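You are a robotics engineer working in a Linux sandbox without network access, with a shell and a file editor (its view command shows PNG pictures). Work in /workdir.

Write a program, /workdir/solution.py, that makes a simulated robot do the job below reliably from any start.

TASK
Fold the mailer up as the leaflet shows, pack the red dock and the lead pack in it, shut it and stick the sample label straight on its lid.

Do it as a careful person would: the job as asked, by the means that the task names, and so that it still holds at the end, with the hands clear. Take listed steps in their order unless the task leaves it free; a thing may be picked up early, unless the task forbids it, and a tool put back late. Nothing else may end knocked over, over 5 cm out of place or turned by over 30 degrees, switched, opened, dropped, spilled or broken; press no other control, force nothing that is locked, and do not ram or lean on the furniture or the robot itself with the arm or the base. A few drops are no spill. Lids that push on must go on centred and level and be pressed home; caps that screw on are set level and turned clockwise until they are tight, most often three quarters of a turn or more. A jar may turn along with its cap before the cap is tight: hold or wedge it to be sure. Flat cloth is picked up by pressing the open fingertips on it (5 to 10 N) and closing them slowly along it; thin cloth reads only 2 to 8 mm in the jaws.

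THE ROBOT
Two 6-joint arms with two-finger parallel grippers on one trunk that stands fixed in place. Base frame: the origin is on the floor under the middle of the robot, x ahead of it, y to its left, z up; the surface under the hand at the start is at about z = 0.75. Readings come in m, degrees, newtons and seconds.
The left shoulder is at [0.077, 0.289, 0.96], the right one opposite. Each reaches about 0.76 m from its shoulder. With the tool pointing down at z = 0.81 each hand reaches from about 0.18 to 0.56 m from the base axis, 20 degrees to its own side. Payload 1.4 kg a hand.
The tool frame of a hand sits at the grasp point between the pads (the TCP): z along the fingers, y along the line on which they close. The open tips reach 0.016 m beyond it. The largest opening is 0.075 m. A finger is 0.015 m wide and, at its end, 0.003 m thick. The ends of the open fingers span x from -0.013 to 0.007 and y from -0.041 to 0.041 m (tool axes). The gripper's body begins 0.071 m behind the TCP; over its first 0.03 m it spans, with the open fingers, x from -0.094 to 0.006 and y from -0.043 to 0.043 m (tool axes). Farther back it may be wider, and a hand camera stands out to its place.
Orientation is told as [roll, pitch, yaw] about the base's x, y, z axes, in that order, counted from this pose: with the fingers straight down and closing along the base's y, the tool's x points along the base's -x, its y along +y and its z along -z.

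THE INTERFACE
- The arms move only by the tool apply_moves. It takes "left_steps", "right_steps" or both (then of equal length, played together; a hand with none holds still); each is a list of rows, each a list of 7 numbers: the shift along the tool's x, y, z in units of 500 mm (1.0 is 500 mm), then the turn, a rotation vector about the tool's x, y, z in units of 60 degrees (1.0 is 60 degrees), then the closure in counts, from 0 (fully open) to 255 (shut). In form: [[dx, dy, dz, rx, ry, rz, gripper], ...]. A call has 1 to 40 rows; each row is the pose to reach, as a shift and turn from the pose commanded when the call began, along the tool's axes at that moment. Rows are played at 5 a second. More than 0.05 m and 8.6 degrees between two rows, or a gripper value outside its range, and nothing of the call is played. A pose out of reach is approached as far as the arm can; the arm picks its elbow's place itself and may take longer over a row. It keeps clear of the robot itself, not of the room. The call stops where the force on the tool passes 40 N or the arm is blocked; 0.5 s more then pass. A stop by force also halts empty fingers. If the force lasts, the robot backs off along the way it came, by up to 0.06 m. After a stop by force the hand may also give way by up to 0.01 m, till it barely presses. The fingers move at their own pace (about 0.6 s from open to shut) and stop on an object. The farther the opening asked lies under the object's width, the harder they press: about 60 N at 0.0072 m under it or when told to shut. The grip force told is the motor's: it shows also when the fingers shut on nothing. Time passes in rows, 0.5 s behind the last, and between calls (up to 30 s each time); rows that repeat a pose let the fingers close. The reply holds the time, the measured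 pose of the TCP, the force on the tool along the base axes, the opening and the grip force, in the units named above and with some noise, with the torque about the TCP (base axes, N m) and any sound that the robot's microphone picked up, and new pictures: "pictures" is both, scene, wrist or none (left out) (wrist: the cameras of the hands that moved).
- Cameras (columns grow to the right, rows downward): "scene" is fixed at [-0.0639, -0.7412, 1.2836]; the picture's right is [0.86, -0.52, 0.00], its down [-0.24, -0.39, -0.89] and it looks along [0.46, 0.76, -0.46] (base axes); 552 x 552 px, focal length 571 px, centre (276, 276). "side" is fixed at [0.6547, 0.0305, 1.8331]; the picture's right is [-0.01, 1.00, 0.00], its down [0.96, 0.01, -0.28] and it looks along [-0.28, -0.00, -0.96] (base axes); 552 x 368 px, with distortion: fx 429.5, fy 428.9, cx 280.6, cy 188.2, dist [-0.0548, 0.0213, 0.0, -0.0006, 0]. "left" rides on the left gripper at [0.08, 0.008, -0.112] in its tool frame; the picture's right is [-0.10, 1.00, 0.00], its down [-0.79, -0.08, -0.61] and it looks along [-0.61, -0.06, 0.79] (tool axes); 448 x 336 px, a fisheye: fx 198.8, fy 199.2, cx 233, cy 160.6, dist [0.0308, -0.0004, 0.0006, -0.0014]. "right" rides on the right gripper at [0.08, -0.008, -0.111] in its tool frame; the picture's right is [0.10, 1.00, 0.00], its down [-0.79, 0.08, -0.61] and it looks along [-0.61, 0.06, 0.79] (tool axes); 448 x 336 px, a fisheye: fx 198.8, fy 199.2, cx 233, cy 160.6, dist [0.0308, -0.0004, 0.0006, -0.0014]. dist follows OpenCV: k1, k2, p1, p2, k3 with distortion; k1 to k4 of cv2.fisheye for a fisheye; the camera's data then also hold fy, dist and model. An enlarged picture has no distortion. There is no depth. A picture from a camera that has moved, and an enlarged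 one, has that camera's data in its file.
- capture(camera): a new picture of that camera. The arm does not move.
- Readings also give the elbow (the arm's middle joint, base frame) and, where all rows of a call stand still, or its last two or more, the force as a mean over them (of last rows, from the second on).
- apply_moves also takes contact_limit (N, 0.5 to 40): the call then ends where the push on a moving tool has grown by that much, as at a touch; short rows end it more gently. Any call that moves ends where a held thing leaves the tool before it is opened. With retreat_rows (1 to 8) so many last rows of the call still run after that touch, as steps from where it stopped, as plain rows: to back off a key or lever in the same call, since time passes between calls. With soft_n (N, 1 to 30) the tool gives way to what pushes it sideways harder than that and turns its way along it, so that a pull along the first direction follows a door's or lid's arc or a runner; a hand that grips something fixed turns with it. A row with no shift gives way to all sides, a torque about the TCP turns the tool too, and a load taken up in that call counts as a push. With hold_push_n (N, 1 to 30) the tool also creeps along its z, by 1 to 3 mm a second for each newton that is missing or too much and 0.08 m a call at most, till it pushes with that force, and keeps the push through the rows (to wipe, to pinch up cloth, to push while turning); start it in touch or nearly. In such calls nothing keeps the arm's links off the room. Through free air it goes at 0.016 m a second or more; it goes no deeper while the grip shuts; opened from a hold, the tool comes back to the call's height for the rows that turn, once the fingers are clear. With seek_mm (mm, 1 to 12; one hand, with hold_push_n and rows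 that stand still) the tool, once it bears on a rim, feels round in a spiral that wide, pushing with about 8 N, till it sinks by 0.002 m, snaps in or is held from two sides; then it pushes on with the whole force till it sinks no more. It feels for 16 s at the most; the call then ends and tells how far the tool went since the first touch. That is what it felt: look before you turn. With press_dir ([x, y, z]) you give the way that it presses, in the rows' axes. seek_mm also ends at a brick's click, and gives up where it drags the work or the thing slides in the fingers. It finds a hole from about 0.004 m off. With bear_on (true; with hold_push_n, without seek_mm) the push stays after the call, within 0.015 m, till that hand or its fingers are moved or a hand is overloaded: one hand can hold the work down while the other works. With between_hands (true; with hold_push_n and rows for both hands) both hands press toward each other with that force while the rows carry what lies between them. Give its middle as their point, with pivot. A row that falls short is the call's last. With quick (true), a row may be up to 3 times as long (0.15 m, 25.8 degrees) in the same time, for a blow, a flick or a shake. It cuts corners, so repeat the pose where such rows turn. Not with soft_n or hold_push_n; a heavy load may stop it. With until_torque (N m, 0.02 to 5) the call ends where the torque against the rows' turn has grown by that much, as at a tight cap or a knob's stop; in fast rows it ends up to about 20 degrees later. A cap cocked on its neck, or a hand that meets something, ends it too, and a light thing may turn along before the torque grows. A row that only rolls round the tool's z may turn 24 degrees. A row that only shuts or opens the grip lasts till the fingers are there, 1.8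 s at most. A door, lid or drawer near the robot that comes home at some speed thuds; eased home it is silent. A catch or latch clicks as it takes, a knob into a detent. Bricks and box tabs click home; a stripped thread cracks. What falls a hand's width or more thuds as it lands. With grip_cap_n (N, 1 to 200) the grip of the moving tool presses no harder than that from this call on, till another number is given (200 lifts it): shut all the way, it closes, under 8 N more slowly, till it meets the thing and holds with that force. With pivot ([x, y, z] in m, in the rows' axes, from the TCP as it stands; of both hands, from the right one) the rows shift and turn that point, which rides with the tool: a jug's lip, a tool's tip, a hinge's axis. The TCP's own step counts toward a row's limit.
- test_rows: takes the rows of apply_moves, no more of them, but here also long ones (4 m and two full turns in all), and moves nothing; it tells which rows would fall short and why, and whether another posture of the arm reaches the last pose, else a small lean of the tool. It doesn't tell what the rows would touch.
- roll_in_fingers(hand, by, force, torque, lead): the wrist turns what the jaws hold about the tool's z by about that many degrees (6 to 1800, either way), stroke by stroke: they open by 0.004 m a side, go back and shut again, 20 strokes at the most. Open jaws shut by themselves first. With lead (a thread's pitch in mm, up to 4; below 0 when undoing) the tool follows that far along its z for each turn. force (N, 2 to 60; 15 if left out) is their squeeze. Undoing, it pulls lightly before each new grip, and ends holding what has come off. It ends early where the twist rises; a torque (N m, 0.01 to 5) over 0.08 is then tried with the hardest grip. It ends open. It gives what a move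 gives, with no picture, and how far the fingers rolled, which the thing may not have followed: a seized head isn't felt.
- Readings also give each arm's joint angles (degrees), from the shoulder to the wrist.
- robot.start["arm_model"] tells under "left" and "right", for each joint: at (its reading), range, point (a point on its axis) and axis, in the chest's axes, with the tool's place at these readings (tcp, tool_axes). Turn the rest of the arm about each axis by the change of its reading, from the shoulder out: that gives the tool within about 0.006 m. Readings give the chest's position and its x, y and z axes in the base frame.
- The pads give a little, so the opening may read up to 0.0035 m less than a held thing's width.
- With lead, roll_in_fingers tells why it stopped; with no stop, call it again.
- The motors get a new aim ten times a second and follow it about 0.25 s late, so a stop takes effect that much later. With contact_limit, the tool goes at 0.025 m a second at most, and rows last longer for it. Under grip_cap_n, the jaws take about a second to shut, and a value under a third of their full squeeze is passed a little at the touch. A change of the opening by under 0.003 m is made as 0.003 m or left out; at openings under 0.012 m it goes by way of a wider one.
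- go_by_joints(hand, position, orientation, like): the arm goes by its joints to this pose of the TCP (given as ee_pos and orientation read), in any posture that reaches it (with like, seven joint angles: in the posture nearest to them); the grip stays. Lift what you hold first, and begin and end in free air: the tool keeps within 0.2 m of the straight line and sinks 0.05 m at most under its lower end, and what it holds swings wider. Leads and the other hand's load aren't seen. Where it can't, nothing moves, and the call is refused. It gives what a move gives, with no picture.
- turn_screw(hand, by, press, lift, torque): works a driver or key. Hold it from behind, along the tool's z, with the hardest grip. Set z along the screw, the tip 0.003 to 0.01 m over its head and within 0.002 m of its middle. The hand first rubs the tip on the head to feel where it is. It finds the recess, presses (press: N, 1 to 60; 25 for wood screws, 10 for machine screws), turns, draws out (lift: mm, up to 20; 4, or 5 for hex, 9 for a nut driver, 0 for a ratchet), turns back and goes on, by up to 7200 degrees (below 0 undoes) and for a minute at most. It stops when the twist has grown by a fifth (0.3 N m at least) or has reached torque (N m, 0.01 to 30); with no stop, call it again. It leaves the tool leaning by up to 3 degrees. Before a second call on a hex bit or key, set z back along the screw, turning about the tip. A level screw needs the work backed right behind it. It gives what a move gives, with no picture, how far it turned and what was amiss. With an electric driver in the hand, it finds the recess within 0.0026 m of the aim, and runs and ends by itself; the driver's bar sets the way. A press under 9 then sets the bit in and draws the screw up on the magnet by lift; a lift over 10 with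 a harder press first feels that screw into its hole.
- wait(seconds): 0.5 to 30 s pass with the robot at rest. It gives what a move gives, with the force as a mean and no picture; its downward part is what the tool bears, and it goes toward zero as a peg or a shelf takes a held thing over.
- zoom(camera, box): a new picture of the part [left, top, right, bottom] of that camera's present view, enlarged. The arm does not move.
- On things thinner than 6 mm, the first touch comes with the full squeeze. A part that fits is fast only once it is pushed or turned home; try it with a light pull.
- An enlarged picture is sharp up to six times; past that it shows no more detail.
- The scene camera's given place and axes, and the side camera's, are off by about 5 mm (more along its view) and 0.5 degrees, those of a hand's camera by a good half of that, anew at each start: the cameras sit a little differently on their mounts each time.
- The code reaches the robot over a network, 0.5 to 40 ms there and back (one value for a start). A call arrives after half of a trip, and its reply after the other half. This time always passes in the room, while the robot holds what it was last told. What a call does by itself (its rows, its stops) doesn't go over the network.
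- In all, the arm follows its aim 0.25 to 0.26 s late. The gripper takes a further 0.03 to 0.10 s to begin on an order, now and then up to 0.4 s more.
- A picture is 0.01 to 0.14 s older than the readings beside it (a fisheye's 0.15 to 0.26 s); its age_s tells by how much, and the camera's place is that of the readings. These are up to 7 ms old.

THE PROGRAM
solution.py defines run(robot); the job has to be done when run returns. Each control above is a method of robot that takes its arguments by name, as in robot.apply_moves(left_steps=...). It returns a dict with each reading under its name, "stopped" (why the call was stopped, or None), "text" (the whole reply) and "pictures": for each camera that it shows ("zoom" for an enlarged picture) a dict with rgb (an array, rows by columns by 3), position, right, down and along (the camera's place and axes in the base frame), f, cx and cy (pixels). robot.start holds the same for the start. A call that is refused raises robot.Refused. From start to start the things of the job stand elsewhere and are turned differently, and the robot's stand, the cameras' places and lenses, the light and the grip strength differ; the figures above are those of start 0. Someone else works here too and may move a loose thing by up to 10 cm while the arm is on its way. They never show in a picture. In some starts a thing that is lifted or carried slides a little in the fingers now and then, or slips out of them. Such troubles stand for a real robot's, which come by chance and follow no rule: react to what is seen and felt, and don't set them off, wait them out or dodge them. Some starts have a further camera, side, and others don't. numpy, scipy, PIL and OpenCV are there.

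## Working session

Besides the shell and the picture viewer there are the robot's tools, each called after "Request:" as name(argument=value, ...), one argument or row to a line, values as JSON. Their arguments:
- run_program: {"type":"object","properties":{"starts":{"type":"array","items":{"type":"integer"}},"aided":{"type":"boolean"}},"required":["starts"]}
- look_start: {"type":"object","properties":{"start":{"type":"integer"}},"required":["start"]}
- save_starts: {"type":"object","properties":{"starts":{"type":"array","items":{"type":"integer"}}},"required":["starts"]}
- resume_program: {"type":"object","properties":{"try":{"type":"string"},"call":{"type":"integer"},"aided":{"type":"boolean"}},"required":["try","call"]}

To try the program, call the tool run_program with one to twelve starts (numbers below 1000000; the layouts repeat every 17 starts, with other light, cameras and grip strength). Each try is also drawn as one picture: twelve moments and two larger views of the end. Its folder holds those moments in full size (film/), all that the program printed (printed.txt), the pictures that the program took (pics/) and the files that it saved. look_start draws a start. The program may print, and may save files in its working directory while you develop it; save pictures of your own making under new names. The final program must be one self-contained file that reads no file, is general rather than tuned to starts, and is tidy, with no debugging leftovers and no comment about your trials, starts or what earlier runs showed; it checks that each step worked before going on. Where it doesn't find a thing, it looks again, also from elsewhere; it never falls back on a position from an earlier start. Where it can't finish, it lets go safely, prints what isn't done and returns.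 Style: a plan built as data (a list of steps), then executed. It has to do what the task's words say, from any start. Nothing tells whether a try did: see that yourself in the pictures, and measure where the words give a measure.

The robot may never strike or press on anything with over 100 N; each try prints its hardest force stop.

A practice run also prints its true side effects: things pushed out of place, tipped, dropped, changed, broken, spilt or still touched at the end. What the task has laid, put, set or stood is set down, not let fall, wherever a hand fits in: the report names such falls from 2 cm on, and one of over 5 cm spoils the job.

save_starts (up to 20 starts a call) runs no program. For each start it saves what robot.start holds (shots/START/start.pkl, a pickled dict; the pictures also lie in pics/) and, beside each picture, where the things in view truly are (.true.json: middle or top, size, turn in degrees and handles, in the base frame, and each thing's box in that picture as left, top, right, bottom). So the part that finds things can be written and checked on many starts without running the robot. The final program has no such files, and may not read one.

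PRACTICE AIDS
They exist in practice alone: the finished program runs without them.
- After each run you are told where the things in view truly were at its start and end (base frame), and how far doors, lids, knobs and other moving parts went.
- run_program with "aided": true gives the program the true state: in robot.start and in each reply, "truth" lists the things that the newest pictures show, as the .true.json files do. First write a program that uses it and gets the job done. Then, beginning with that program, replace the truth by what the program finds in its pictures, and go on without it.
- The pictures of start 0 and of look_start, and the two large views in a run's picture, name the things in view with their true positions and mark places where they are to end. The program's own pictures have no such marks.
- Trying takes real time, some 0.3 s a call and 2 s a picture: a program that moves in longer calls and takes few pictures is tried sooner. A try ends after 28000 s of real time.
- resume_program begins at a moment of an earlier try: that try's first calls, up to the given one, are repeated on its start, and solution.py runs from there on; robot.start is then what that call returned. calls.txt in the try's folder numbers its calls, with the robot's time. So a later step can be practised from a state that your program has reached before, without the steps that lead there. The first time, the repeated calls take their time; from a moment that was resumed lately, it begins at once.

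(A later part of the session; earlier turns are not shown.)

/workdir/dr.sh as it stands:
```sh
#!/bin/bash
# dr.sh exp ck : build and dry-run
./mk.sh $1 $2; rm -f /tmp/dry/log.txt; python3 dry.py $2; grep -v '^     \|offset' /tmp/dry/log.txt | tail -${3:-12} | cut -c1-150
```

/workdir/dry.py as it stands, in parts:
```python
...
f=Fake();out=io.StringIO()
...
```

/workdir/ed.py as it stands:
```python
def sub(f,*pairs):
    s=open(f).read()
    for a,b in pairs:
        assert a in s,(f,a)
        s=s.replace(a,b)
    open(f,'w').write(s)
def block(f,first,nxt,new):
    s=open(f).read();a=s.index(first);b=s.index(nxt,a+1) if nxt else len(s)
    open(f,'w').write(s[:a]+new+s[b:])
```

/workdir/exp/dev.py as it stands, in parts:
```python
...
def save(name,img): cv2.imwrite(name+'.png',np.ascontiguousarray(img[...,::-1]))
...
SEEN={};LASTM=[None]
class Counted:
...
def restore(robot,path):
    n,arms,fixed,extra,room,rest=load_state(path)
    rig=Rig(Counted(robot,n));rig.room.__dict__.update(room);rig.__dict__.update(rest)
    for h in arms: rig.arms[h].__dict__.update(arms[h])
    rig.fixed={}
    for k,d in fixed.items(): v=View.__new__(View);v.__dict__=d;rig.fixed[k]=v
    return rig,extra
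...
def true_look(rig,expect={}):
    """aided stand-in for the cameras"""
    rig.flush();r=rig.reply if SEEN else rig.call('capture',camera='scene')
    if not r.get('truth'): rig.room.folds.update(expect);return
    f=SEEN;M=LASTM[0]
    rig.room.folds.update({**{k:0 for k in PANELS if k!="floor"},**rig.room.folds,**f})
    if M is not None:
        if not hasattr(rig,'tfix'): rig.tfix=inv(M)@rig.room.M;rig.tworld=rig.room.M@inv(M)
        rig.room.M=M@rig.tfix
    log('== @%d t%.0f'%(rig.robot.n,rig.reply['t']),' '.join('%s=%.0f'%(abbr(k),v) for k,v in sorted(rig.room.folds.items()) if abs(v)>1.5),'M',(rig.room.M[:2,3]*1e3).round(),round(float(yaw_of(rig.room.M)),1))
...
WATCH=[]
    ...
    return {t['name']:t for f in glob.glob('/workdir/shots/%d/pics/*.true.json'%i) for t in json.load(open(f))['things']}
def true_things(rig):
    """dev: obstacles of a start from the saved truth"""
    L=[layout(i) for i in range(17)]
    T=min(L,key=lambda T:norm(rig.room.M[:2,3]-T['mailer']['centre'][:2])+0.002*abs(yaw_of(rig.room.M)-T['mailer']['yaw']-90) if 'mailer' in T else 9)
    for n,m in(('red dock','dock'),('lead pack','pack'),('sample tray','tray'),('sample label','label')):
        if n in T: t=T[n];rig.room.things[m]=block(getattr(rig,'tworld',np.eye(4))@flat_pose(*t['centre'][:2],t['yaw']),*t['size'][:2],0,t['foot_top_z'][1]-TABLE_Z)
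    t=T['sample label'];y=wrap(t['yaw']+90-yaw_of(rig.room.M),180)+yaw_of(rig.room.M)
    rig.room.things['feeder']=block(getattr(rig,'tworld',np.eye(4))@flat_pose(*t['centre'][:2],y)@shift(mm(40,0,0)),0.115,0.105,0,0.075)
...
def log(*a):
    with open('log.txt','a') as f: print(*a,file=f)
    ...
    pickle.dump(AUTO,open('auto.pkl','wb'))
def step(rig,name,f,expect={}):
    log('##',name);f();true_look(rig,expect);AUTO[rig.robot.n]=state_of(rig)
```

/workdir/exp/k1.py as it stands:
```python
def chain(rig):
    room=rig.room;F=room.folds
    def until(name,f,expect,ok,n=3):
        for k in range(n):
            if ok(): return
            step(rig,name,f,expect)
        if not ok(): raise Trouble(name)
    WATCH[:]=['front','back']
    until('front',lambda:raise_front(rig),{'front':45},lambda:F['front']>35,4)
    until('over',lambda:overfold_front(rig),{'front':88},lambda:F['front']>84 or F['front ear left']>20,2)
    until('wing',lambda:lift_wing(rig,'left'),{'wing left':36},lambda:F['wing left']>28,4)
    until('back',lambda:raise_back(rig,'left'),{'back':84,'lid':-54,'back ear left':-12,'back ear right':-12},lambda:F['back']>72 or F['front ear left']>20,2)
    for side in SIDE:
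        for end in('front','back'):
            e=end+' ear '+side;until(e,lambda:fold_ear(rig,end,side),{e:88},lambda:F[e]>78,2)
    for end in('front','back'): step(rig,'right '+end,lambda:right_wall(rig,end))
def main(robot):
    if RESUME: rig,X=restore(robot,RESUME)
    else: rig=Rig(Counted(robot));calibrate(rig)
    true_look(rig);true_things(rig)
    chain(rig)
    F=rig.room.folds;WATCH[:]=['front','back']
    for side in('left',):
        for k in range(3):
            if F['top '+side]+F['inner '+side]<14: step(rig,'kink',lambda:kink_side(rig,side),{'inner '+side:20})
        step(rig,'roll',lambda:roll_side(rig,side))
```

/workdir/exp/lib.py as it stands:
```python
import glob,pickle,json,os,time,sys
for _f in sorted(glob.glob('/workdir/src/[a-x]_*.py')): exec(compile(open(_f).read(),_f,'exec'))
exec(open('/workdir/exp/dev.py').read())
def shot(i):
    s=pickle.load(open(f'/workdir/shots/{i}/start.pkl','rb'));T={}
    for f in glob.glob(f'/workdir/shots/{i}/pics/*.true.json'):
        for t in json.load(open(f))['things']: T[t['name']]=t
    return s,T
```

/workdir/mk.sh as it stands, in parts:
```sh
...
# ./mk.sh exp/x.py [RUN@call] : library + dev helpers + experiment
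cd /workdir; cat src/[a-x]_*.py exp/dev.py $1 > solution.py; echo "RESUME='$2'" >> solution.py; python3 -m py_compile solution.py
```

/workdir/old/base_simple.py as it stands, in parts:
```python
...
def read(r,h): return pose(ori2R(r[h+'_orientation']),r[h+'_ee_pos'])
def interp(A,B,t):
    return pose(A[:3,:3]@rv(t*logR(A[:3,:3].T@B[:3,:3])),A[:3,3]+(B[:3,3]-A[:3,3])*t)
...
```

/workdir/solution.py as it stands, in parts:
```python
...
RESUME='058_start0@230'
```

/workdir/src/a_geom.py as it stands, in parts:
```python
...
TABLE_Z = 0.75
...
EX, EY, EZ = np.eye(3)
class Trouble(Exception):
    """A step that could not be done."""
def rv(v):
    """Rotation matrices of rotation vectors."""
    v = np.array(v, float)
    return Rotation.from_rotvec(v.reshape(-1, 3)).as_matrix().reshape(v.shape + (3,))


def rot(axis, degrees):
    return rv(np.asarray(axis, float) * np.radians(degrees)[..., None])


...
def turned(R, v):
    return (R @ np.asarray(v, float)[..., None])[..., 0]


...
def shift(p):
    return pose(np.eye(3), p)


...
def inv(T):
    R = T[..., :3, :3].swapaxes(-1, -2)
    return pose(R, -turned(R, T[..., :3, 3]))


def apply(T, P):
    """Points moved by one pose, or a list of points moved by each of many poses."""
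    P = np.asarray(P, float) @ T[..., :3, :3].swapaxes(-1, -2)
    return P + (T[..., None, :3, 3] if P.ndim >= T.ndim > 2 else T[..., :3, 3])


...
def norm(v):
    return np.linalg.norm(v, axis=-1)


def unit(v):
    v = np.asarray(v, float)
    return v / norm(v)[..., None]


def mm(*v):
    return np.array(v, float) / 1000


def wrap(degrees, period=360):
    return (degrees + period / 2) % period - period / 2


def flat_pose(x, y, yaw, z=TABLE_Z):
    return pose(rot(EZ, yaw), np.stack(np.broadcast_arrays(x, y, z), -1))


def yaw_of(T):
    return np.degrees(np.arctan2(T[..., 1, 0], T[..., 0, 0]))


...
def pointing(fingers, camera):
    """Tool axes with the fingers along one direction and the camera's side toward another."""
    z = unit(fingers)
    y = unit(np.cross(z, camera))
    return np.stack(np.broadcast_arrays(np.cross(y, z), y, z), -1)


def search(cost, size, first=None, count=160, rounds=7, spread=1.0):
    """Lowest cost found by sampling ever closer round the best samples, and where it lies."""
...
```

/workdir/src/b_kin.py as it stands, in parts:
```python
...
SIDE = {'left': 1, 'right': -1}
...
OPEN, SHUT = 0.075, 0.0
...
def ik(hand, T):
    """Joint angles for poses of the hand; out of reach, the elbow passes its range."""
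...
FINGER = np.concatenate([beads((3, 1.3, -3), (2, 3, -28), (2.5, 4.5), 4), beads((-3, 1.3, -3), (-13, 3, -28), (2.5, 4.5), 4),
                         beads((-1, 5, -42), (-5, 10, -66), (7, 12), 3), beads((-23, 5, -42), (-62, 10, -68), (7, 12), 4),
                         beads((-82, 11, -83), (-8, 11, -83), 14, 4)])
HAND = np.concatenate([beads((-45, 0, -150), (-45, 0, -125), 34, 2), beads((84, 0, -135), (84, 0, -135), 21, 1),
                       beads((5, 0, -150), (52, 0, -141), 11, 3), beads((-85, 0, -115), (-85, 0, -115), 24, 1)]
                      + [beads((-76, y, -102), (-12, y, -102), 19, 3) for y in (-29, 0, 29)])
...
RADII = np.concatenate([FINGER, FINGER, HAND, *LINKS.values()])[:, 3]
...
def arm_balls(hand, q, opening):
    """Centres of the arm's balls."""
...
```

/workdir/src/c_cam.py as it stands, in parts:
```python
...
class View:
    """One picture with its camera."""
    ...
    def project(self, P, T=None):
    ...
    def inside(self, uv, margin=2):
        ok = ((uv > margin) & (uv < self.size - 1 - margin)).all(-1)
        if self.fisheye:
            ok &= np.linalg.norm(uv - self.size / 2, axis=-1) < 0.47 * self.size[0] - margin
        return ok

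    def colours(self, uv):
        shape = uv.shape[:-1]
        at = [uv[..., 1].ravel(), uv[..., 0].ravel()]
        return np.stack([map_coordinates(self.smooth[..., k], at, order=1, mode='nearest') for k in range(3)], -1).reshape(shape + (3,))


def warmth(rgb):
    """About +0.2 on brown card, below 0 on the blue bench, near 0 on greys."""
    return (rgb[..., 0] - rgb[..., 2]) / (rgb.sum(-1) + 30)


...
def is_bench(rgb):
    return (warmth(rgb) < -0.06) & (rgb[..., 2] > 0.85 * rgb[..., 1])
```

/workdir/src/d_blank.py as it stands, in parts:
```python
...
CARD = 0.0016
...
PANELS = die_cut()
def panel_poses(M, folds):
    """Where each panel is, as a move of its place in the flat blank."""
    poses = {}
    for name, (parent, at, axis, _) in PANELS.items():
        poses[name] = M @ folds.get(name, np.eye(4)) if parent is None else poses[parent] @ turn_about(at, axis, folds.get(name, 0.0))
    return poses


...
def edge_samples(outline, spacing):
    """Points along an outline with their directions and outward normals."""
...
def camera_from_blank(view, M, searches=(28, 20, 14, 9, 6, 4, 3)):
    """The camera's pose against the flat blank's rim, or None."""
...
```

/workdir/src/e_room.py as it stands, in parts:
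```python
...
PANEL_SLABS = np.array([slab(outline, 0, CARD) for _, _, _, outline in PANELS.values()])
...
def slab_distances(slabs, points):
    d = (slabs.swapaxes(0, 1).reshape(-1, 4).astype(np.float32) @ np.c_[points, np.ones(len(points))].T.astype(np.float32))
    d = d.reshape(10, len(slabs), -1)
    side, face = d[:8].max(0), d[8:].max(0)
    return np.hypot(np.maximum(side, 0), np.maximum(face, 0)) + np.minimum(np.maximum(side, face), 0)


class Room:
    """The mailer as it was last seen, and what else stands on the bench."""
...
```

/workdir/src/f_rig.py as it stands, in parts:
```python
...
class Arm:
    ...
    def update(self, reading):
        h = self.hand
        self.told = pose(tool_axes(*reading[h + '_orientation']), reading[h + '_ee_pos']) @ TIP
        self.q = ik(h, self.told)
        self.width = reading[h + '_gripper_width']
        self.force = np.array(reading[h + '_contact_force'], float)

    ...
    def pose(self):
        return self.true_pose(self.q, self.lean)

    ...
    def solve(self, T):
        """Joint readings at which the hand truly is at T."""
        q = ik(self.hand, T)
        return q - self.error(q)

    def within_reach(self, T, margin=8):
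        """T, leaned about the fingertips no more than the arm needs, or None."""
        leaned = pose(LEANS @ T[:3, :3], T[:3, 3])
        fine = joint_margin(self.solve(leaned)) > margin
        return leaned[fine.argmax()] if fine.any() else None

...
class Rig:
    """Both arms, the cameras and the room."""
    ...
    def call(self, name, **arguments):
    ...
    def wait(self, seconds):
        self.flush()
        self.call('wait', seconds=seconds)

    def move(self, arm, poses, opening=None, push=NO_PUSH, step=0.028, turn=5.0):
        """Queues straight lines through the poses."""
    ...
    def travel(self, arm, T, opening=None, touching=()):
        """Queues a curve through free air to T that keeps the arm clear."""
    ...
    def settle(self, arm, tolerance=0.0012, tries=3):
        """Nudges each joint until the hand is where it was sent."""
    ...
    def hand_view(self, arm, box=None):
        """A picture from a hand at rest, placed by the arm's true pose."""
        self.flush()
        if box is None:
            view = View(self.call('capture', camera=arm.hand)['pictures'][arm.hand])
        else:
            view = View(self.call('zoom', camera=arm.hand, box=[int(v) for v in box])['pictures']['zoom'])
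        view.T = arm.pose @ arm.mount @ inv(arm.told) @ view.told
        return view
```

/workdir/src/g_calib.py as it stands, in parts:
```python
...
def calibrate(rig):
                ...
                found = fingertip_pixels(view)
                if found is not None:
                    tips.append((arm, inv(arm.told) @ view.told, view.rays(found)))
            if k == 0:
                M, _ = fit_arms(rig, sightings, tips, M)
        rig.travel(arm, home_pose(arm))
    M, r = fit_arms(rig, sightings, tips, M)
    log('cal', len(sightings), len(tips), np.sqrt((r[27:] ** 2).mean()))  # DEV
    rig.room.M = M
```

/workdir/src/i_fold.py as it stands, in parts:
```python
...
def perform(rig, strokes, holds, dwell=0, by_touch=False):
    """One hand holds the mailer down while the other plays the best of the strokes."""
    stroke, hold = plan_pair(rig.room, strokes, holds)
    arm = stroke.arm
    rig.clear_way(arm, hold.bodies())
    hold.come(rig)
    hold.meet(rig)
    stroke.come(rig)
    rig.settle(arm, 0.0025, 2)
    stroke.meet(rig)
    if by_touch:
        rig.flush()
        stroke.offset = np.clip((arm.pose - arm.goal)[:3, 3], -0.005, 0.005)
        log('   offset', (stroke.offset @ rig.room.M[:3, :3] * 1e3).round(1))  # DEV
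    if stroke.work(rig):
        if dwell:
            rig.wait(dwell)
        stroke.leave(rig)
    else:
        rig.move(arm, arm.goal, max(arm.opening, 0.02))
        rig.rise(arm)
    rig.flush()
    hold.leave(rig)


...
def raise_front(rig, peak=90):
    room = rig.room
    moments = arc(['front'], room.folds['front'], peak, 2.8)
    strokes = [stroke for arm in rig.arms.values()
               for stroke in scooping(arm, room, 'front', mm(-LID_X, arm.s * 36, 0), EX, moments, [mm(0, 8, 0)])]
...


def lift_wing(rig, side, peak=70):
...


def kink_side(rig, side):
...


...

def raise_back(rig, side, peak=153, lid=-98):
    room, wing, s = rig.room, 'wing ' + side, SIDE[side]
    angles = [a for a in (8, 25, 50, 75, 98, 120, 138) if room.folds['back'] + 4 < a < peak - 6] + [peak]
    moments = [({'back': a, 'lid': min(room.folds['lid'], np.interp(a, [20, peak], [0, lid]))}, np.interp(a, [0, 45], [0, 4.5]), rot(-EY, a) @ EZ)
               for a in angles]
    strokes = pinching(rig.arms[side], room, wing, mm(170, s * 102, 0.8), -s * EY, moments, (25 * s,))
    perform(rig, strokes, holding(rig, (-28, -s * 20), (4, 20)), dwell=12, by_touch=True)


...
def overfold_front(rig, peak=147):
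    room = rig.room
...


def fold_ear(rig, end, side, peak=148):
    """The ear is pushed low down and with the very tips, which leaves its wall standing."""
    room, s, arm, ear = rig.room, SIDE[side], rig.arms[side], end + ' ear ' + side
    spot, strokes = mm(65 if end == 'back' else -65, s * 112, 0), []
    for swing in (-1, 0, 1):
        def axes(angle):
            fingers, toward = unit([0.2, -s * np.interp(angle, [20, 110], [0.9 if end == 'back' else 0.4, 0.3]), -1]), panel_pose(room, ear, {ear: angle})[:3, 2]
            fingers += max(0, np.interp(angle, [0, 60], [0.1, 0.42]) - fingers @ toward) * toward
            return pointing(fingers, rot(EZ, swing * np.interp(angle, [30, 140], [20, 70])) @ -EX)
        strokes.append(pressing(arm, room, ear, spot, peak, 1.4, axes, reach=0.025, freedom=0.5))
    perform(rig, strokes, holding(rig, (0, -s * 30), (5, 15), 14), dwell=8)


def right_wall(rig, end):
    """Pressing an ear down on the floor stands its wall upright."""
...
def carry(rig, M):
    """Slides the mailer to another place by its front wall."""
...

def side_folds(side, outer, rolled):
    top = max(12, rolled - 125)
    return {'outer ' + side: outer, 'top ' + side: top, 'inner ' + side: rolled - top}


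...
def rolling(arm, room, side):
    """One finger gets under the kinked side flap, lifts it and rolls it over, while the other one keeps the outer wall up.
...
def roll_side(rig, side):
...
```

```bash
cd /workdir && python3 - <<'E'
exec(open('/workdir/exp/lib.py').read())
tiles=[]
for i in range(17):
    s,T=shot(i);m=T['mailer'];M=flat_pose(*m['centre'][:2],m['yaw']+90)
    def r(n):
        if n not in T: return '-'
        t=T[n];p=apply(inv(M),t['centre'])*1e3;return '(%4.0f %4.0f %4.0f)'%(p[0],p[1],wrap(t['yaw']-m['yaw'],180))
    V=View(s['pictures']['scene'])
    print(i,'M(%3.0f %4.0f %3.0f)'%(M[0,3]*1e3,M[1,3]*1e3,yaw_of(M)),'dock',r('red dock'),'pack',r('lead pack'),'label',r('sample label'),'cam',V.T[:3,3].round(2),int(V.f[0]),V.size)
    xs,ys=np.arange(1.0,0.0,-0.004),np.arange(0.7,-0.6,-0.004)
    g=np.stack(np.meshgrid(xs,ys,[TABLE_Z],indexing='ij'),-1)[:,:,0];V=View(s['pictures']['side']);uv=V.project(g);im=(V.colours(uv)*V.inside(uv)[...,None]).astype(np.uint8)
    for x,y in((0.385,0),(0.06,0.3),(0.06,-0.3)): cv2.circle(im,(int((0.7-y)/0.004),int((1-x)/0.004)),3,(255,255,0),-1)
    cv2.putText(im,str(i),(3,16),0,0.6,(255,255,0),2);tiles.append(im)
tiles.append(0*im);save('v/a',np.concatenate([np.concatenate(tiles[k:k+6],1) for k in(0,6,12)]))
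E
```

```text
0 M(377   41 -16) dock ( -44 -331    0) pack (  50 -336   -6) label (   9  293   36) cam [-0.06 -0.74  1.28] 570 [552 552]
1 M(475   33 -56) dock ( 273 -232   53) pack ( 212 -304   47) label (-240  265    8) cam [ 0.04 -0.83  1.18] 613 [552 552]
2 M(443 -197  17) dock (-155 -247  -73) pack (-178 -158  -79) label ( 210  339  -36) cam [-0.06 -1.27  1.13] 758 [552 552]
3 M(385   51  -3) dock ( 117 -280   77) pack (  91 -370   71) label ( -53  359  -19) cam [ 0.46 -0.87  1.29] 730 [552 552]
4 M(376   38 -18) dock ( 125 -342  -66) pack (  92 -255  -72) label (-192  334    9) cam [-0.17 -0.99  1.43] 741 [552 552]
5 M(398  147  14) dock (  53 -340   74) pack (  83 -251   68) label ( -38  348   16) cam [0.68 1.01 1.32] 468 [552 552]
6 M(362   40  31) dock (-117 -202   86) pack (-128 -294   80) label ( 182  357  -53) cam [ 0.16 -0.78  1.13] 746 [552 552]
7 M(453  157 -12) dock ( 133 -400  -46) pack (  72 -329  -52) label ( -53  285   45) cam [ 0.61 -0.89  1.14] 707 [552 552]
8 M(282 -112 -20) dock ( 182 -287   -2) pack (  90 -278   -8) label (  33  368   -2) cam [ 0.11 -0.93  1.27] 541 [552 552]
9 M(413   30   3) dock ( -24 -282   50) pack ( -87 -351   44) label (   2  360   27) cam [ 0.17 -0.88  1.19] 648 [552 552]
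10 M(288  114  28) dock (  16 -388  -90) pack (  21 -295   84) label ( 108  352  -29) cam [ 0.95 -0.58  1.24] 520 [552 552]
11 M(299  -54 -28) dock ( 142 -287   46) pack ( 210 -223   40) label ( -27  317   38) cam [ 0.3  -1.34  1.18] 728 [552 552]
12 M(405   94 -18) dock ( 238 -214   10) pack ( 146 -225    4) label (-116  379   24) cam [ 0.3  -0.72  1.06] 549 [552 552]
13 M(408   88  -9) dock (  13 -386   30) pack (  96 -344   24) label (-152  285   47) cam [ 0.1  -1.17  1.27] 758 [552 552]
14 M(462   49 -36) dock ( 228 -199  -77) pack ( 244 -291  -83) label (-186  283    9) cam [ 0.27 -0.84  1.06] 672 [552 552]
15 M(344   68  16) dock ( 122 -376    6) pack (  29 -382    0) label ( 117  262  -27) cam [ 0.1  -1.23  1.11] 758 [552 552]
16 M(261  347  31) dock ( 259 -344  -71) pack ( 232 -254  -77) label ( -50  333   27) cam [ 1.09 -0.85  1.22] 620 [552 552]
```

View /workdir/v/a.png

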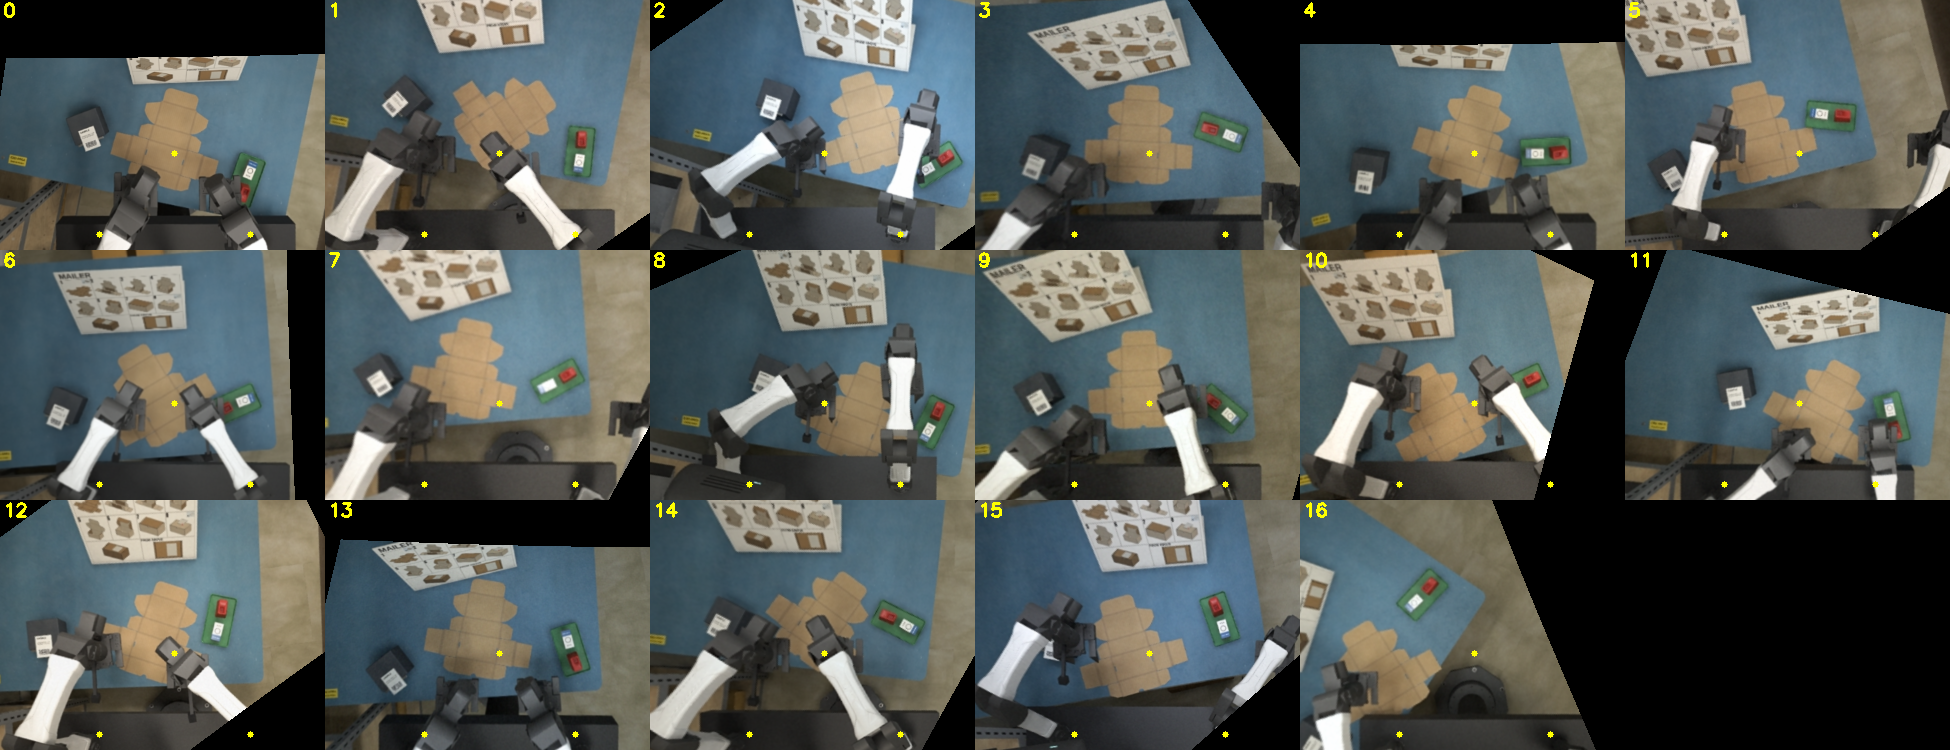

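```bash
cd /workdir
python3 - <<'E'
from ed import *
open('src/g_track.py','w').write('''
# ---------------------------------------------------------------- following the mailer
NAMES = list(PANELS)
PARENTS = [None if parent is None else NAMES.index(parent) for parent, *_ in PANELS.values()]


def carried_by():
    """[a, b] tells whether panel b moves along when panel a is folded."""
    carried = np.eye(len(NAMES), dtype=bool)
    for k, parent in enumerate(PARENTS[1:], 1):
        carried[:, k] |= carried[:, parent]
    return carried


def edge_table():
    """Samples of all edges: their panel, the fold that they are the crease of (else 0), and point, direction and normal."""
    rows = []
    for k, (_, _, _, outline) in enumerate(PANELS.values()):
        for sample in edge_samples(outline, 0.007):
            creases = [j for j, (_, at, axis, other) in enumerate(PANELS.values()) if j and k in (j, PARENTS[j])
                       and norm(np.cross(sample[0] - at, axis)) < 0.0003 and (other @ axis).min() < sample[0] @ axis < (other @ axis).max()]
            if k not in creases:
                rows.append((k, sum(creases), sample))
    return [np.array(column) for column in zip(*rows)]


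CARRIED = carried_by()
EDGE_PANEL, EDGE_CREASE, EDGES = edge_table()


def ramp(x, low, high):
    return np.clip((x - low) / (high - low), 0, 1)


class Clues:
    """What a picture shows of card, bench and edges, and what stands in its way."""

    def __init__(self, view, balls, things, slack=(0.003, 0.7)):
        self.view, self.slack, rgb = view, slack, view.smooth
        warm = warmth(rgb)
        shades = np.stack([np.log(rgb.sum(-1) + 40), 4 * warm], -1)
        gx, gy = (cv2.Sobel(shades, -1, *order, scale=1 / 8) for order in ((1, 0), (0, 1)))
        tensor = cv2.GaussianBlur(np.stack([(gx * gx - gy * gy).sum(-1), (2 * gx * gy).sum(-1)], -1), (0, 0), 0.8)
        card = ramp(warm, 0.04, 0.09) * ramp(rgb[..., 1] / (rgb[..., 0] + 1), 0.5, 0.6) * (rgb[..., 0] > rgb[..., 1])
        clear = view.inside(np.stack(np.meshgrid(*map(np.arange, view.size)), -1), 4).astype(np.uint8)
        rings = np.array([[np.cos(a), np.sin(a)] for a in np.linspace(0, 2 * np.pi, 12, endpoint=False)])
        for centre, radius in zip(balls, np.resize(RADII, len(balls))):
            ray = centre - view.T[:3, 3]
            if norm(ray) > radius + 0.03 and unit(ray) @ view.T[:3, 2] > 0.2:
                ring = centre + (radius + 0.002) * rings @ pointing(ray, view.T[:3, 0])[:, :2].T
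                cv2.fillConvexPoly(clear, np.clip(view.project(ring), -9999, 9999).astype(np.int32), 0)
        self.shades, self.things = shades, list(things)
        self.maps = np.dstack([card, is_bench(rgb), clear, tensor]).astype(np.float32)

    def at(self, uv):
        """Card, bench, not hidden, and the two parts of the edges' direction."""
        u, v = np.moveaxis(np.clip(np.round(uv), 0, self.view.size - 1).astype(int), -1, 0)
        return np.moveaxis(self.maps[v, u], -1, 0)

    def in_sight(self, P, poses):
        """Whether points, in batches with their panels' poses, are not hidden by the mailer or other things."""
        eye, seen = self.view.T[:3, 3], np.ones(P.shape[:-1], bool)
        rays = (P - eye).astype(np.float32).swapaxes(-1, -2)
        for planes in [PANEL_SLABS[k] @ inv(poses[..., k, :, :]) for k in range(len(NAMES))] + self.things:
            rate = planes[..., :3].astype(np.float32) @ rays + np.float32(1e-9)
            t = -(planes @ np.r_[eye, 1])[..., None].astype(np.float32) / rate
            enter, leave = np.where(rate < 0, t, 0).max(-2), np.where(rate > 0, t, 1).min(-2)
            seen &= (enter > leave) | ((1 - enter) * norm(P - eye) < 0.003)
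        return seen

    def across(self, P, along, out):
        """Pixels of edge points, and the picture's directions across those edges, outward."""
        uv = self.view.project(P)
        normal = unit((self.view.project(P + 0.001 * along) - uv)[..., ::-1] * [-1, 1] + 1e-9)
        return uv, normal * np.where(((self.view.project(P + 0.001 * out) - uv) * normal).sum(-1) < 0, -1, 1)[..., None]

    def support(self, edges, poses):
        """For each edge sample: above 0 where the picture shows it, below where it does not, 0 where it is hidden."""
        uv, normal = self.across(*edges)
        _, _, clear, a, b = self.at(uv)
        strength = np.sqrt(np.maximum(a * (normal[..., 0] ** 2 - normal[..., 1] ** 2) + 2 * b * normal.prod(-1), 0))
        card, bench, *_ = self.at(self.view.project(edges[0] - 0.005 * edges[2]))
        shown = np.maximum(card, self.at(uv - 2 * normal)[0]) * ramp(strength, 0.012, 0.06) * (1.6 - 0.6 * self.at(uv + 3 * normal)[0])
        return (shown - 0.45 - bench) * clear * self.in_sight(edges[0], poses)

    def match(self, edges, poses, reach):
        """The edge samples that are seen within reach: their index, how far off (pixels), and how that changes as they move."""
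        uv, normal = self.across(*edges)
        index = np.nonzero(self.at(uv)[2] * self.in_sight(edges[0], poses))[0]
        uv, normal, P, s = uv[index], normal[index], edges[0][index], np.arange(-reach - 3, reach + 3.1, 0.5)
        line = uv[:, None] + normal[:, None] * s[:, None]
        shades = np.stack([map_coordinates(self.shades[..., k], line.T[::-1], order=1, mode='nearest').T for k in range(2)], -1)
        card, _, clear, *_ = self.at(line)
        strength = norm(shades[:, 7:-5] - shades[:, 5:-7])
        peak = (strength > np.roll(strength, 1, 1)) & (strength >= np.roll(strength, -1, 1)) & (abs(s[6:-6]) < reach)
        merit = peak * np.sqrt(ramp(strength, 0.025, 0.5)) * card[:, :-12] * (2 - card[:, 12:]) * clear[:, 12:] * np.exp(-(s[6:-6] / reach) ** 2)
        good = np.nonzero(merit.max(1, initial=0) > 0.1)[0]
        k, P, normal = merit[good].argmax(1), P[good], normal[good]
        a, b, c = (strength[good, k + j] for j in (-1, 0, 1))
        slope = np.stack([((self.view.project(P + 1e-4 * e) - uv[good]) * normal).sum(1) / 1e-4 for e in np.eye(3)], 1)
        rim = CARD / 2 * abs((slope * np.cross(edges[1], edges[2])[index[good]]).sum(1)) * (1 - card[good, k + 12])
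        self.expected = len(index)
        return index[good], s[k + 6] + 0.25 * (a - c) / (a - 2 * b + c - 1e-9) - rim, slope


def all_poses(M, folds):
    return np.stack(np.broadcast_arrays(*panel_poses(M, folds).values()), -3)


def placed_edges(poses, chosen):
    """Points, directions and normals of the chosen edge samples."""
    T = poses[..., EDGE_PANEL[chosen], :, :]
    P, along, out = (turned(T[..., :3, :3], EDGES[chosen, k]) for k in range(3))
    return P + T[..., :3, 3], along, out


def slide_to_fit(clues, M, folds, spread):
    """The mailer's rough place: where the pictures show card on it and bench round it."""
    poses = all_poses(M, folds)
    P, _, out = placed_edges(poses, slice(None, None, 2))
    sets = []
    for points, sign in ((np.r_[P - 0.004 * out, P - 0.02 * out], 1), (np.r_[P + 0.004 * out, P + 0.02 * out], -1)):
        for c in clues:
            eye = c.view.T[:3, 3]
            sets.append((c, sign, apply(inv(M), points if sign > 0 else points[c.in_sight(eye + 3 * (points - eye), poses)])))

    def placed(X):
        return M @ flat_pose(0.01 * X[..., 0], 0.01 * X[..., 1], 3 * X[..., 2], 0)

    def cost(X):
        total = 0.2 * np.sqrt(1 + (X ** 2).sum(1))
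        for c, sign, points in sets:
            card, bench, clear, *_ = c.at(c.view.project(apply(placed(X), points[None])))
            total += (clear * (0.3 * (1 - card) + 0.7 * bench if sign > 0 else card) - 0.3 * clear).sum(1)
        return total
    x = search(cost, 3, count=40, rounds=5, spread=spread)[1]
    return placed(search(cost, 3, x, count=30, rounds=4, spread=0.2 * spread)[1])


def fit_edges(clues, M, folds, free, unsure=(), reaches=(7, 5, 3, 2), anchor=0.02):
    """Fits the mailer's place, the free folds and each camera to the edges seen, leaving out the unsure panels.

    Gives the place, the folds, and the share of the edges in sight that were met."""
    folds, turning = dict(folds), [NAMES.index(name) for name in free]
    chosen = np.nonzero(~CARRIED[[NAMES.index(name) for name in unsure]].any(0)[EDGE_PANEL])[0]
    spread = np.concatenate([[anchor, anchor, 10 * anchor], np.full(len(free), 0.1)] + [np.repeat([c.slack[0], np.radians(c.slack[1])], 3) for c in clues])
    total, first = np.zeros(len(spread)), 3 + len(free)
    for reach in reaches:
        poses, rows, misses = all_poses(M, folds), [], []
        edges = placed_edges(poses, chosen)
        for n, c in enumerate(clues):
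            index, miss, slope = c.match(edges, poses, reach)
            P, J = edges[0][index], np.zeros((len(index), len(spread)))
            J[:, :2], J[:, 2] = slope[:, :2], np.cross(P - M[:3, 3], slope)[:, 2]
            for column, k in enumerate(turning, 3):
                _, at, axis, _ = PANELS[NAMES[k]]
                J[:, column] = CARRIED[k, EDGE_PANEL[chosen[index]]] * (np.cross(P - apply(poses[k], at), slope) @ poses[k, :3, :3] @ axis)
            J[:, first + 6 * n:first + 6 * n + 6] = -np.c_[slope, np.cross(P - c.view.T[:3, 3], slope)]
            rows.append(J * spread)
            misses.append(miss)
        J, miss, x = np.concatenate(rows), np.concatenate(misses), np.zeros(len(spread))
        for scale in (0.6, 0.35, 0.25):
            weight = 1 / (1 + ((miss - J @ x) / (scale * reach)) ** 2)
            x = np.linalg.solve(J.T @ (J * weight[:, None]) + np.eye(len(x)), J.T @ (weight * miss) - total)
        total, met, x = total + x, (abs(miss - J @ x) < 1).sum(), x * spread
        M = shift([*x[:2], 0]) @ M @ pose(rv(x[2] * EZ), np.zeros(3))
        folds.update({name: folds[name] + np.degrees(a) for name, a in zip(free, x[3:])})
        for c, y in zip(clues, x[first:].reshape(-1, 6)):
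            c.view.T = pose(rv(y[3:]) @ c.view.T[:3, :3], c.view.T[:3, 3] + y[:3])
    return M, folds, met / max(sum(c.expected for c in clues), 40)


def search_folds(clues, M, folds, name, free, worked):
    """The likeliest angles of a panel and of all that hang on it, and how well the pictures support them."""
    k, expected = NAMES.index(name), folds.get(name, 0.0)
    rigid = CARRIED[k] & ~CARRIED[[NAMES.index(other) for other in worked if other != name and CARRIED[k, NAMES.index(other)]]].any(0)
    chosen = np.nonzero(rigid[EDGE_PANEL])[0]
    bent = np.array([90] + [abs(folds[other]) for other in NAMES[1:]])
    angles, own = np.array([expected]), np.zeros(1)
    if name in free:
        low, high = (0 if PARENTS[k] == 0 else -75, 130) if name in worked else (expected - 30, expected + 30)
        angles = np.r_[expected, np.arange(max(low, 0) if PARENTS[k] == 0 else low, high, 1.5)]
        poses = all_poses(M, {**folds, name: angles})
        edges = placed_edges(poses, chosen)
        support = sum(c.support(edges, poses) for c in clues) * np.interp(bent[EDGE_CREASE[chosen]], [0, 40], [0.4, 1])
        doubt = np.minimum(abs(angles - expected) / (40 if name in worked else 4), 5) + 100 * (edges[0][..., 2].min(1) < TABLE_Z - 0.012)
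        own, whole = support[:, EDGE_PANEL[chosen] == k].sum(1) - doubt, support.sum(1) - doubt
        tries = [whole.argmax()]
        for j in np.argsort(-np.maximum(own, whole)):
            if len(tries) < (3 if name in worked and CARRIED[k].sum() > 1 else 1) and abs(angles[tries] - angles[j]).min() > 5:
                tries.append(j)
        angles, own = angles[tries], own[tries]
    results = []
    for angle, score in zip(angles, own):
        found = {**folds, name: angle} if k else folds
        for child in (NAMES[j] for j, parent in enumerate(PARENTS) if parent == k):
            more, found = search_folds(clues, M, found, child, free, worked)
            score += more
        results.append((score, found))
    return max(results, key=lambda result: result[0])


def track(clues, M, folds, free, worked, spread=1.5):
    """The mailer's place and folds, and how sure they are. folds holds what is expected of the panels that were worked on."""
    M = slide_to_fit(clues, M, folds, spread)
    M, _, _ = fit_edges(clues, M, folds, [], worked)
    _, folds = search_folds(clues, M, folds, 'floor', [name for name in free if not name.startswith('top')], worked)
    return fit_edges(clues, M, folds, free, reaches=(4, 3, 2, 2))


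def watch_pose(arm, M):
    return arm.within_reach(shift(M[:3, 3]) @ pose(rot(EZ, yaw_of(M) / 2), np.zeros(3))
                            @ pose(pointing([0.15, -0.45 * arm.s, -1], -EX), mm(-15, 160 * arm.s, 135)))


def fixed_view(rig, camera, point, radius):
    """An enlarged picture of what lies round a point, placed by the camera's corrected pose."""
    whole = rig.fixed[camera]
    half = whole.f[0] * radius / norm(point - whole.T[:3, 3]) * whole.size / whole.size[1]
    corner = np.clip(whole.project(point) - half, 0, np.maximum(whole.size - 2 * half, 0))
    box = [int(v) for v in (*corner, *np.minimum(corner + 2 * half, whole.size))]
    view = View(rig.call('zoom', camera=camera, box=box)['pictures']['zoom'])
    view.T = whole.T @ inv(whole.told) @ view.told
    return view


def clues_of(rig, view, **options):
    balls = np.concatenate([arm_balls(arm.hand, ik(arm.hand, arm.pose), arm.width) for arm in rig.arms.values()])
    return Clues(view, balls, rig.room.things.values(), **options)


def watch(rig):
    """Pictures of the mailer from both hands, drawn back, and from the scene camera."""
    arms = [arm for arm in rig.arms.values() if watch_pose(arm, rig.room.M) is not None]
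    for arm in sorted(arms, key=lambda arm: len(arm.queue)):
        rig.travel(arm, watch_pose(arm, rig.room.M), OPEN)
        rig.move(arm, arm.goal)
    views = [rig.hand_view(arm) for arm in arms]
    return [clues_of(rig, view) for view in views] + [clues_of(rig, fixed_view(rig, 'scene', apply(rig.room.M, mm(50, 0, 40)), 0.24), slack=(0.002, 0.15))]

''')
import os
os.rename('src/g_calib.py','src/g_acalib.py')
sub('src/g_acalib.py',("    rig.room.M = M\n","    rig.room.M, rig.room.folds = M, dict.fromkeys(NAMES[1:], 0.0)\n    for view in rig.fixed.values():\n        T = camera_from_blank(view, M, (14, 9, 6, 4, 3))\n        log('fixed', T is not None)  # DEV\n        view.T = view.T if T is None else T\n"))
sub('src/i_fold.py',("def side_folds(",'''def best_place(rig, needed=np.zeros((0, 4))):
    """A place on the bench between the arms where the mailer, and the balls given in its frame, are clear of all things."""
    room = rig.room
    rim = placed_edges(all_poses(np.eye(4), room.folds), slice(None, None, 3))[0]
    balls = np.r_[np.c_[rim, np.full(len(rim), 0.008)], needed]

    def placed(X):
        return flat_pose(0.385 + 0.04 * X[..., 0], 0.04 * X[..., 1], 12 * X[..., 2])

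    def cost(X):
        points = apply(placed(X), balls[None, :, :3])
        apart = slab_distances(np.array(list(room.things.values())), points.reshape(-1, 3)).min(0).reshape(len(X), -1) - balls[:, 3]
        apart = np.minimum(apart.min(1), room.free_bench(points[:, :len(rim)][:, rim[:, 2] < 0.03]).min(1))
        return (np.maximum(0.012 - apart, 0) / 0.004) ** 2 + (X ** 2).sum(1)
    here = np.array([(room.M[0, 3] - 0.385) / 0.04, room.M[1, 3] / 0.04, yaw_of(room.M) / 12])
    lowest, x = search(cost, 3, here, count=40, spread=1.5)
    log('   place', round(lowest, 1), round(cost(here[None])[0], 1), placed(x)[:2, 3], round(12 * x[2]))  # DEV
    return placed(x) if lowest < cost(here[None])[0] - 1.0 else None


def make_room(rig, side=None):
    """Moves the mailer, if need be, to where it lies free and the hand can get at that side flap."""
    needed = np.zeros((0, 4))
    if side:
        hand = np.r_[FINGER, FINGER * [1, -1, 1, 1], HAND]
        needed = np.concatenate([np.c_[apply(inv(rig.room.M) @ T, hand[:, :3]), hand[:, 3]] for T in rolling(rig.arms[side], rig.room, side).poses()[1:4]])
    M = best_place(rig, needed)
    if M is not None:
        carry(rig, M)


def side_folds('''),
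("    rig.settle(arm, 0.0025, 2)\n    stroke.meet","    rig.settle(arm, 0.0025, 2)\n    near_shot(rig, arm)  # DEV\n    stroke.meet"))
d=open('exp/dev.py').read()
d=d[:d.index('def step(')]+'''def dump(rig,name,clues,**more):
    for c in clues: c.view.smooth=None
    pickle.dump(dict(views=[c.view.__dict__ for c in clues],balls=np.concatenate([arm_balls(a.hand,ik(a.hand,a.pose),a.width) for a in rig.arms.values()]),room=rig.room.__dict__,seen=dict(SEEN),trueM=LASTM[0],**more),open('%s_%03d.pkl'%(name,rig.robot.n),'wb'))
def near_shot(rig,arm):
    rig.move(arm,arm.goal);dump(rig,'near',[clues_of(rig,rig.hand_view(arm))],tip=arm.pose)
def step(rig,name,f,expect={}):
    log('##',name);f();dump(rig,'look',watch(rig),expect=expect,step=name);true_look(rig,expect);rig.wait(0.5)
Room.free_bench=lambda room,P:apply(inv(room.first),P.reshape(-1,3))[:,0].reshape(P.shape[:-1])+0.135
'''
d=d.replace("rig.room.M=M@rig.tfix","rig.room.M=rig.tworld@M")
open('exp/dev.py','w').write(d)
open('exp/k1.py','w').write('''def chain(rig):
    room=rig.room;F=room.folds
    def until(name,f,expect,ok,n=3):
        for k in range(n):
            if ok(): return
            step(rig,name,f,expect)
        if not ok(): raise Trouble(name)
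    WATCH[:]=['front','back']
    until('front',lambda:raise_front(rig),{'front':45},lambda:F['front']>35,4)
    if F['back']<20: step(rig,'room',lambda:make_room(rig))
    until('over',lambda:overfold_front(rig),{'front':88},lambda:F['front']>82 or F['front ear left']>20,2)
    until('wing',lambda:lift_wing(rig,'left'),{'wing left':36},lambda:F['wing left']>28,4)
    until('back',lambda:raise_back(rig,'left'),{'back':84,'lid':-54,'back ear left':-12,'back ear right':-12},lambda:F['back']>72 or F['front ear left']>20,2)
    for side in SIDE:
        for end in('front','back'):
            e=end+' ear '+side;until(e,lambda:fold_ear(rig,end,side),{e:88},lambda:F[e]>78,2)
    for end in('front','back'):
        if F[end]<83: step(rig,'right '+end,lambda:right_wall(rig,end),{end:86})
    for side in SIDE:
        if F['outer '+side]>80: continue
        step(rig,'room',lambda:make_room(rig,side))
        until('kink',lambda:kink_side(rig,side),{'inner '+side:20},lambda:F['top '+side]+F['inner '+side]>14)
        until('roll',lambda:roll_side(rig,side),{'outer '+side:90,'top '+side:93,'inner '+side:87},lambda:F['outer '+side]>80,1)
def main(robot):
    if RESUME: rig,X=restore(robot,RESUME)
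    else: rig=Rig(Counted(robot));calibrate(rig)
    if not hasattr(rig.room,'first'): rig.room.first=rig.room.M
    true_look(rig);true_things(rig)
    chain(rig)
''')
sub('src/i_fold.py',("def raise_back(rig, side, peak=153, lid=-98)","def raise_back(rig, side, peak=158, lid=-103)"),("def fold_ear(rig, end, side, peak=148)","def fold_ear(rig, end, side, peak=152)"))
E
sed -i 's/^def true_things(rig):/def true_things(rig):\n    if "feeder" in rig.room.things: return/' exp/dev.py
for s in 2 3; do time ./dr.sh exp/k1.py 051_start$s/ck_cal.pkl 60 | grep -v '^##'; done
```

```text
dry ok, t=19 
   plan right 0 2 0.08 [ 0.6  0.2  0.   0.1 -0.2] 0.0 [-0.6  0.2  0.1  0.   0.1]
   place 1.9 28.0 [ 0.396 -0.054] 3
   plan right 3 2.09 [0.]
why right [0.]
  key 1 room 2.1 ball5@[-97. -22.  44.] strain 0.0  other 0.0
p
    log('##',name);f();dump(rig,'look',watch(rig),expect=expect,step=name);true_look(rig,expect);rig.wait(0.5)
  File "solution.py", line 1699, in <lambda>
    if F['back']<20: step(rig,'room',lambda:make_room(rig))
  File "solution.py", line 1516, in make_room
    carry(rig, M)
  File "solution.py", line 1484, in carry
    perform_alone(rig, strokes)
  File "solution.py", line 1316, in perform_alone
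    raise Trouble('there is no room for the hand')
sol.Trouble: there is no room for the hand

dry ok, t=17 
   plan left 0 1 0.34 [-2.4 -0.2  0.2 -0.2  1.3] 0.0 [ 0.4  0.2 -0.1  0.  -0.3]
   place 0.0 1.5 [ 0.389 -0.001] 0
   plan left 1 1.85 [-2.9]
why left [-2.9]
  key 1 room 1.8 ball1@[-97.  33.  43.] strain 0.0  other 0.0
  key 2 room 1.4 ball13@[-91. 103.  50.] strain 0.0  other 0.0
  key 3 room 1.4 ball13@[-91. 103.  50.] strain 0.0  other 0.0
  key 4 room 1.4 ball13@[-91. 103.  50.] strain 0.0  other 0.0
  key 5 room 1.4 ball13@[-91. 103.  50.] strain 0.0  other 0.0
  key 6 room 1.4 ball13@[-88.  76.  50.] strain 0.6 [ 22.  26. 142.  -2.  56. 115.] other 0.0
  key 7 room 1.4 ball13@[-85.  49.  50.] strain 1.3 [ 28.  27. 141.  -7.  58. 124.] other 0.0
  key 8 room 1.0 ball12@[-94.  33.  51.] strain 1.3 [ 28.  27. 141.  -7.  58. 124.] other 0.0
  key 9 room 1.0 ball12@[-94.  33.  51.] strain 1.3 [ 28.  27. 141.  -7.  58. 124.] other 0.0
  key 10 room 0.0  strain 0.6 [ 21.  14. 141.  10.  56. 116.] other 0.0
p
    log('##',name);f();dump(rig,'look',watch(rig),expect=expect,step=name);true_look(rig,expect);rig.wait(0.5)
  File "solution.py", line 1699, in <lambda>
    if F['back']<20: step(rig,'room',lambda:make_room(rig))
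  File "solution.py", line 1516, in make_room
    carry(rig, M)
  File "solution.py", line 1484, in carry
    perform_alone(rig, strokes)
  File "solution.py", line 1316, in perform_alone
    raise Trouble('there is no room for the hand')
sol.Trouble: there is no room for the hand

real	0m3.026s
user	0m2.771s
sys	0m0.252s

real	0m2.823s
user	0m2.643s
sys	0m0.166s
```

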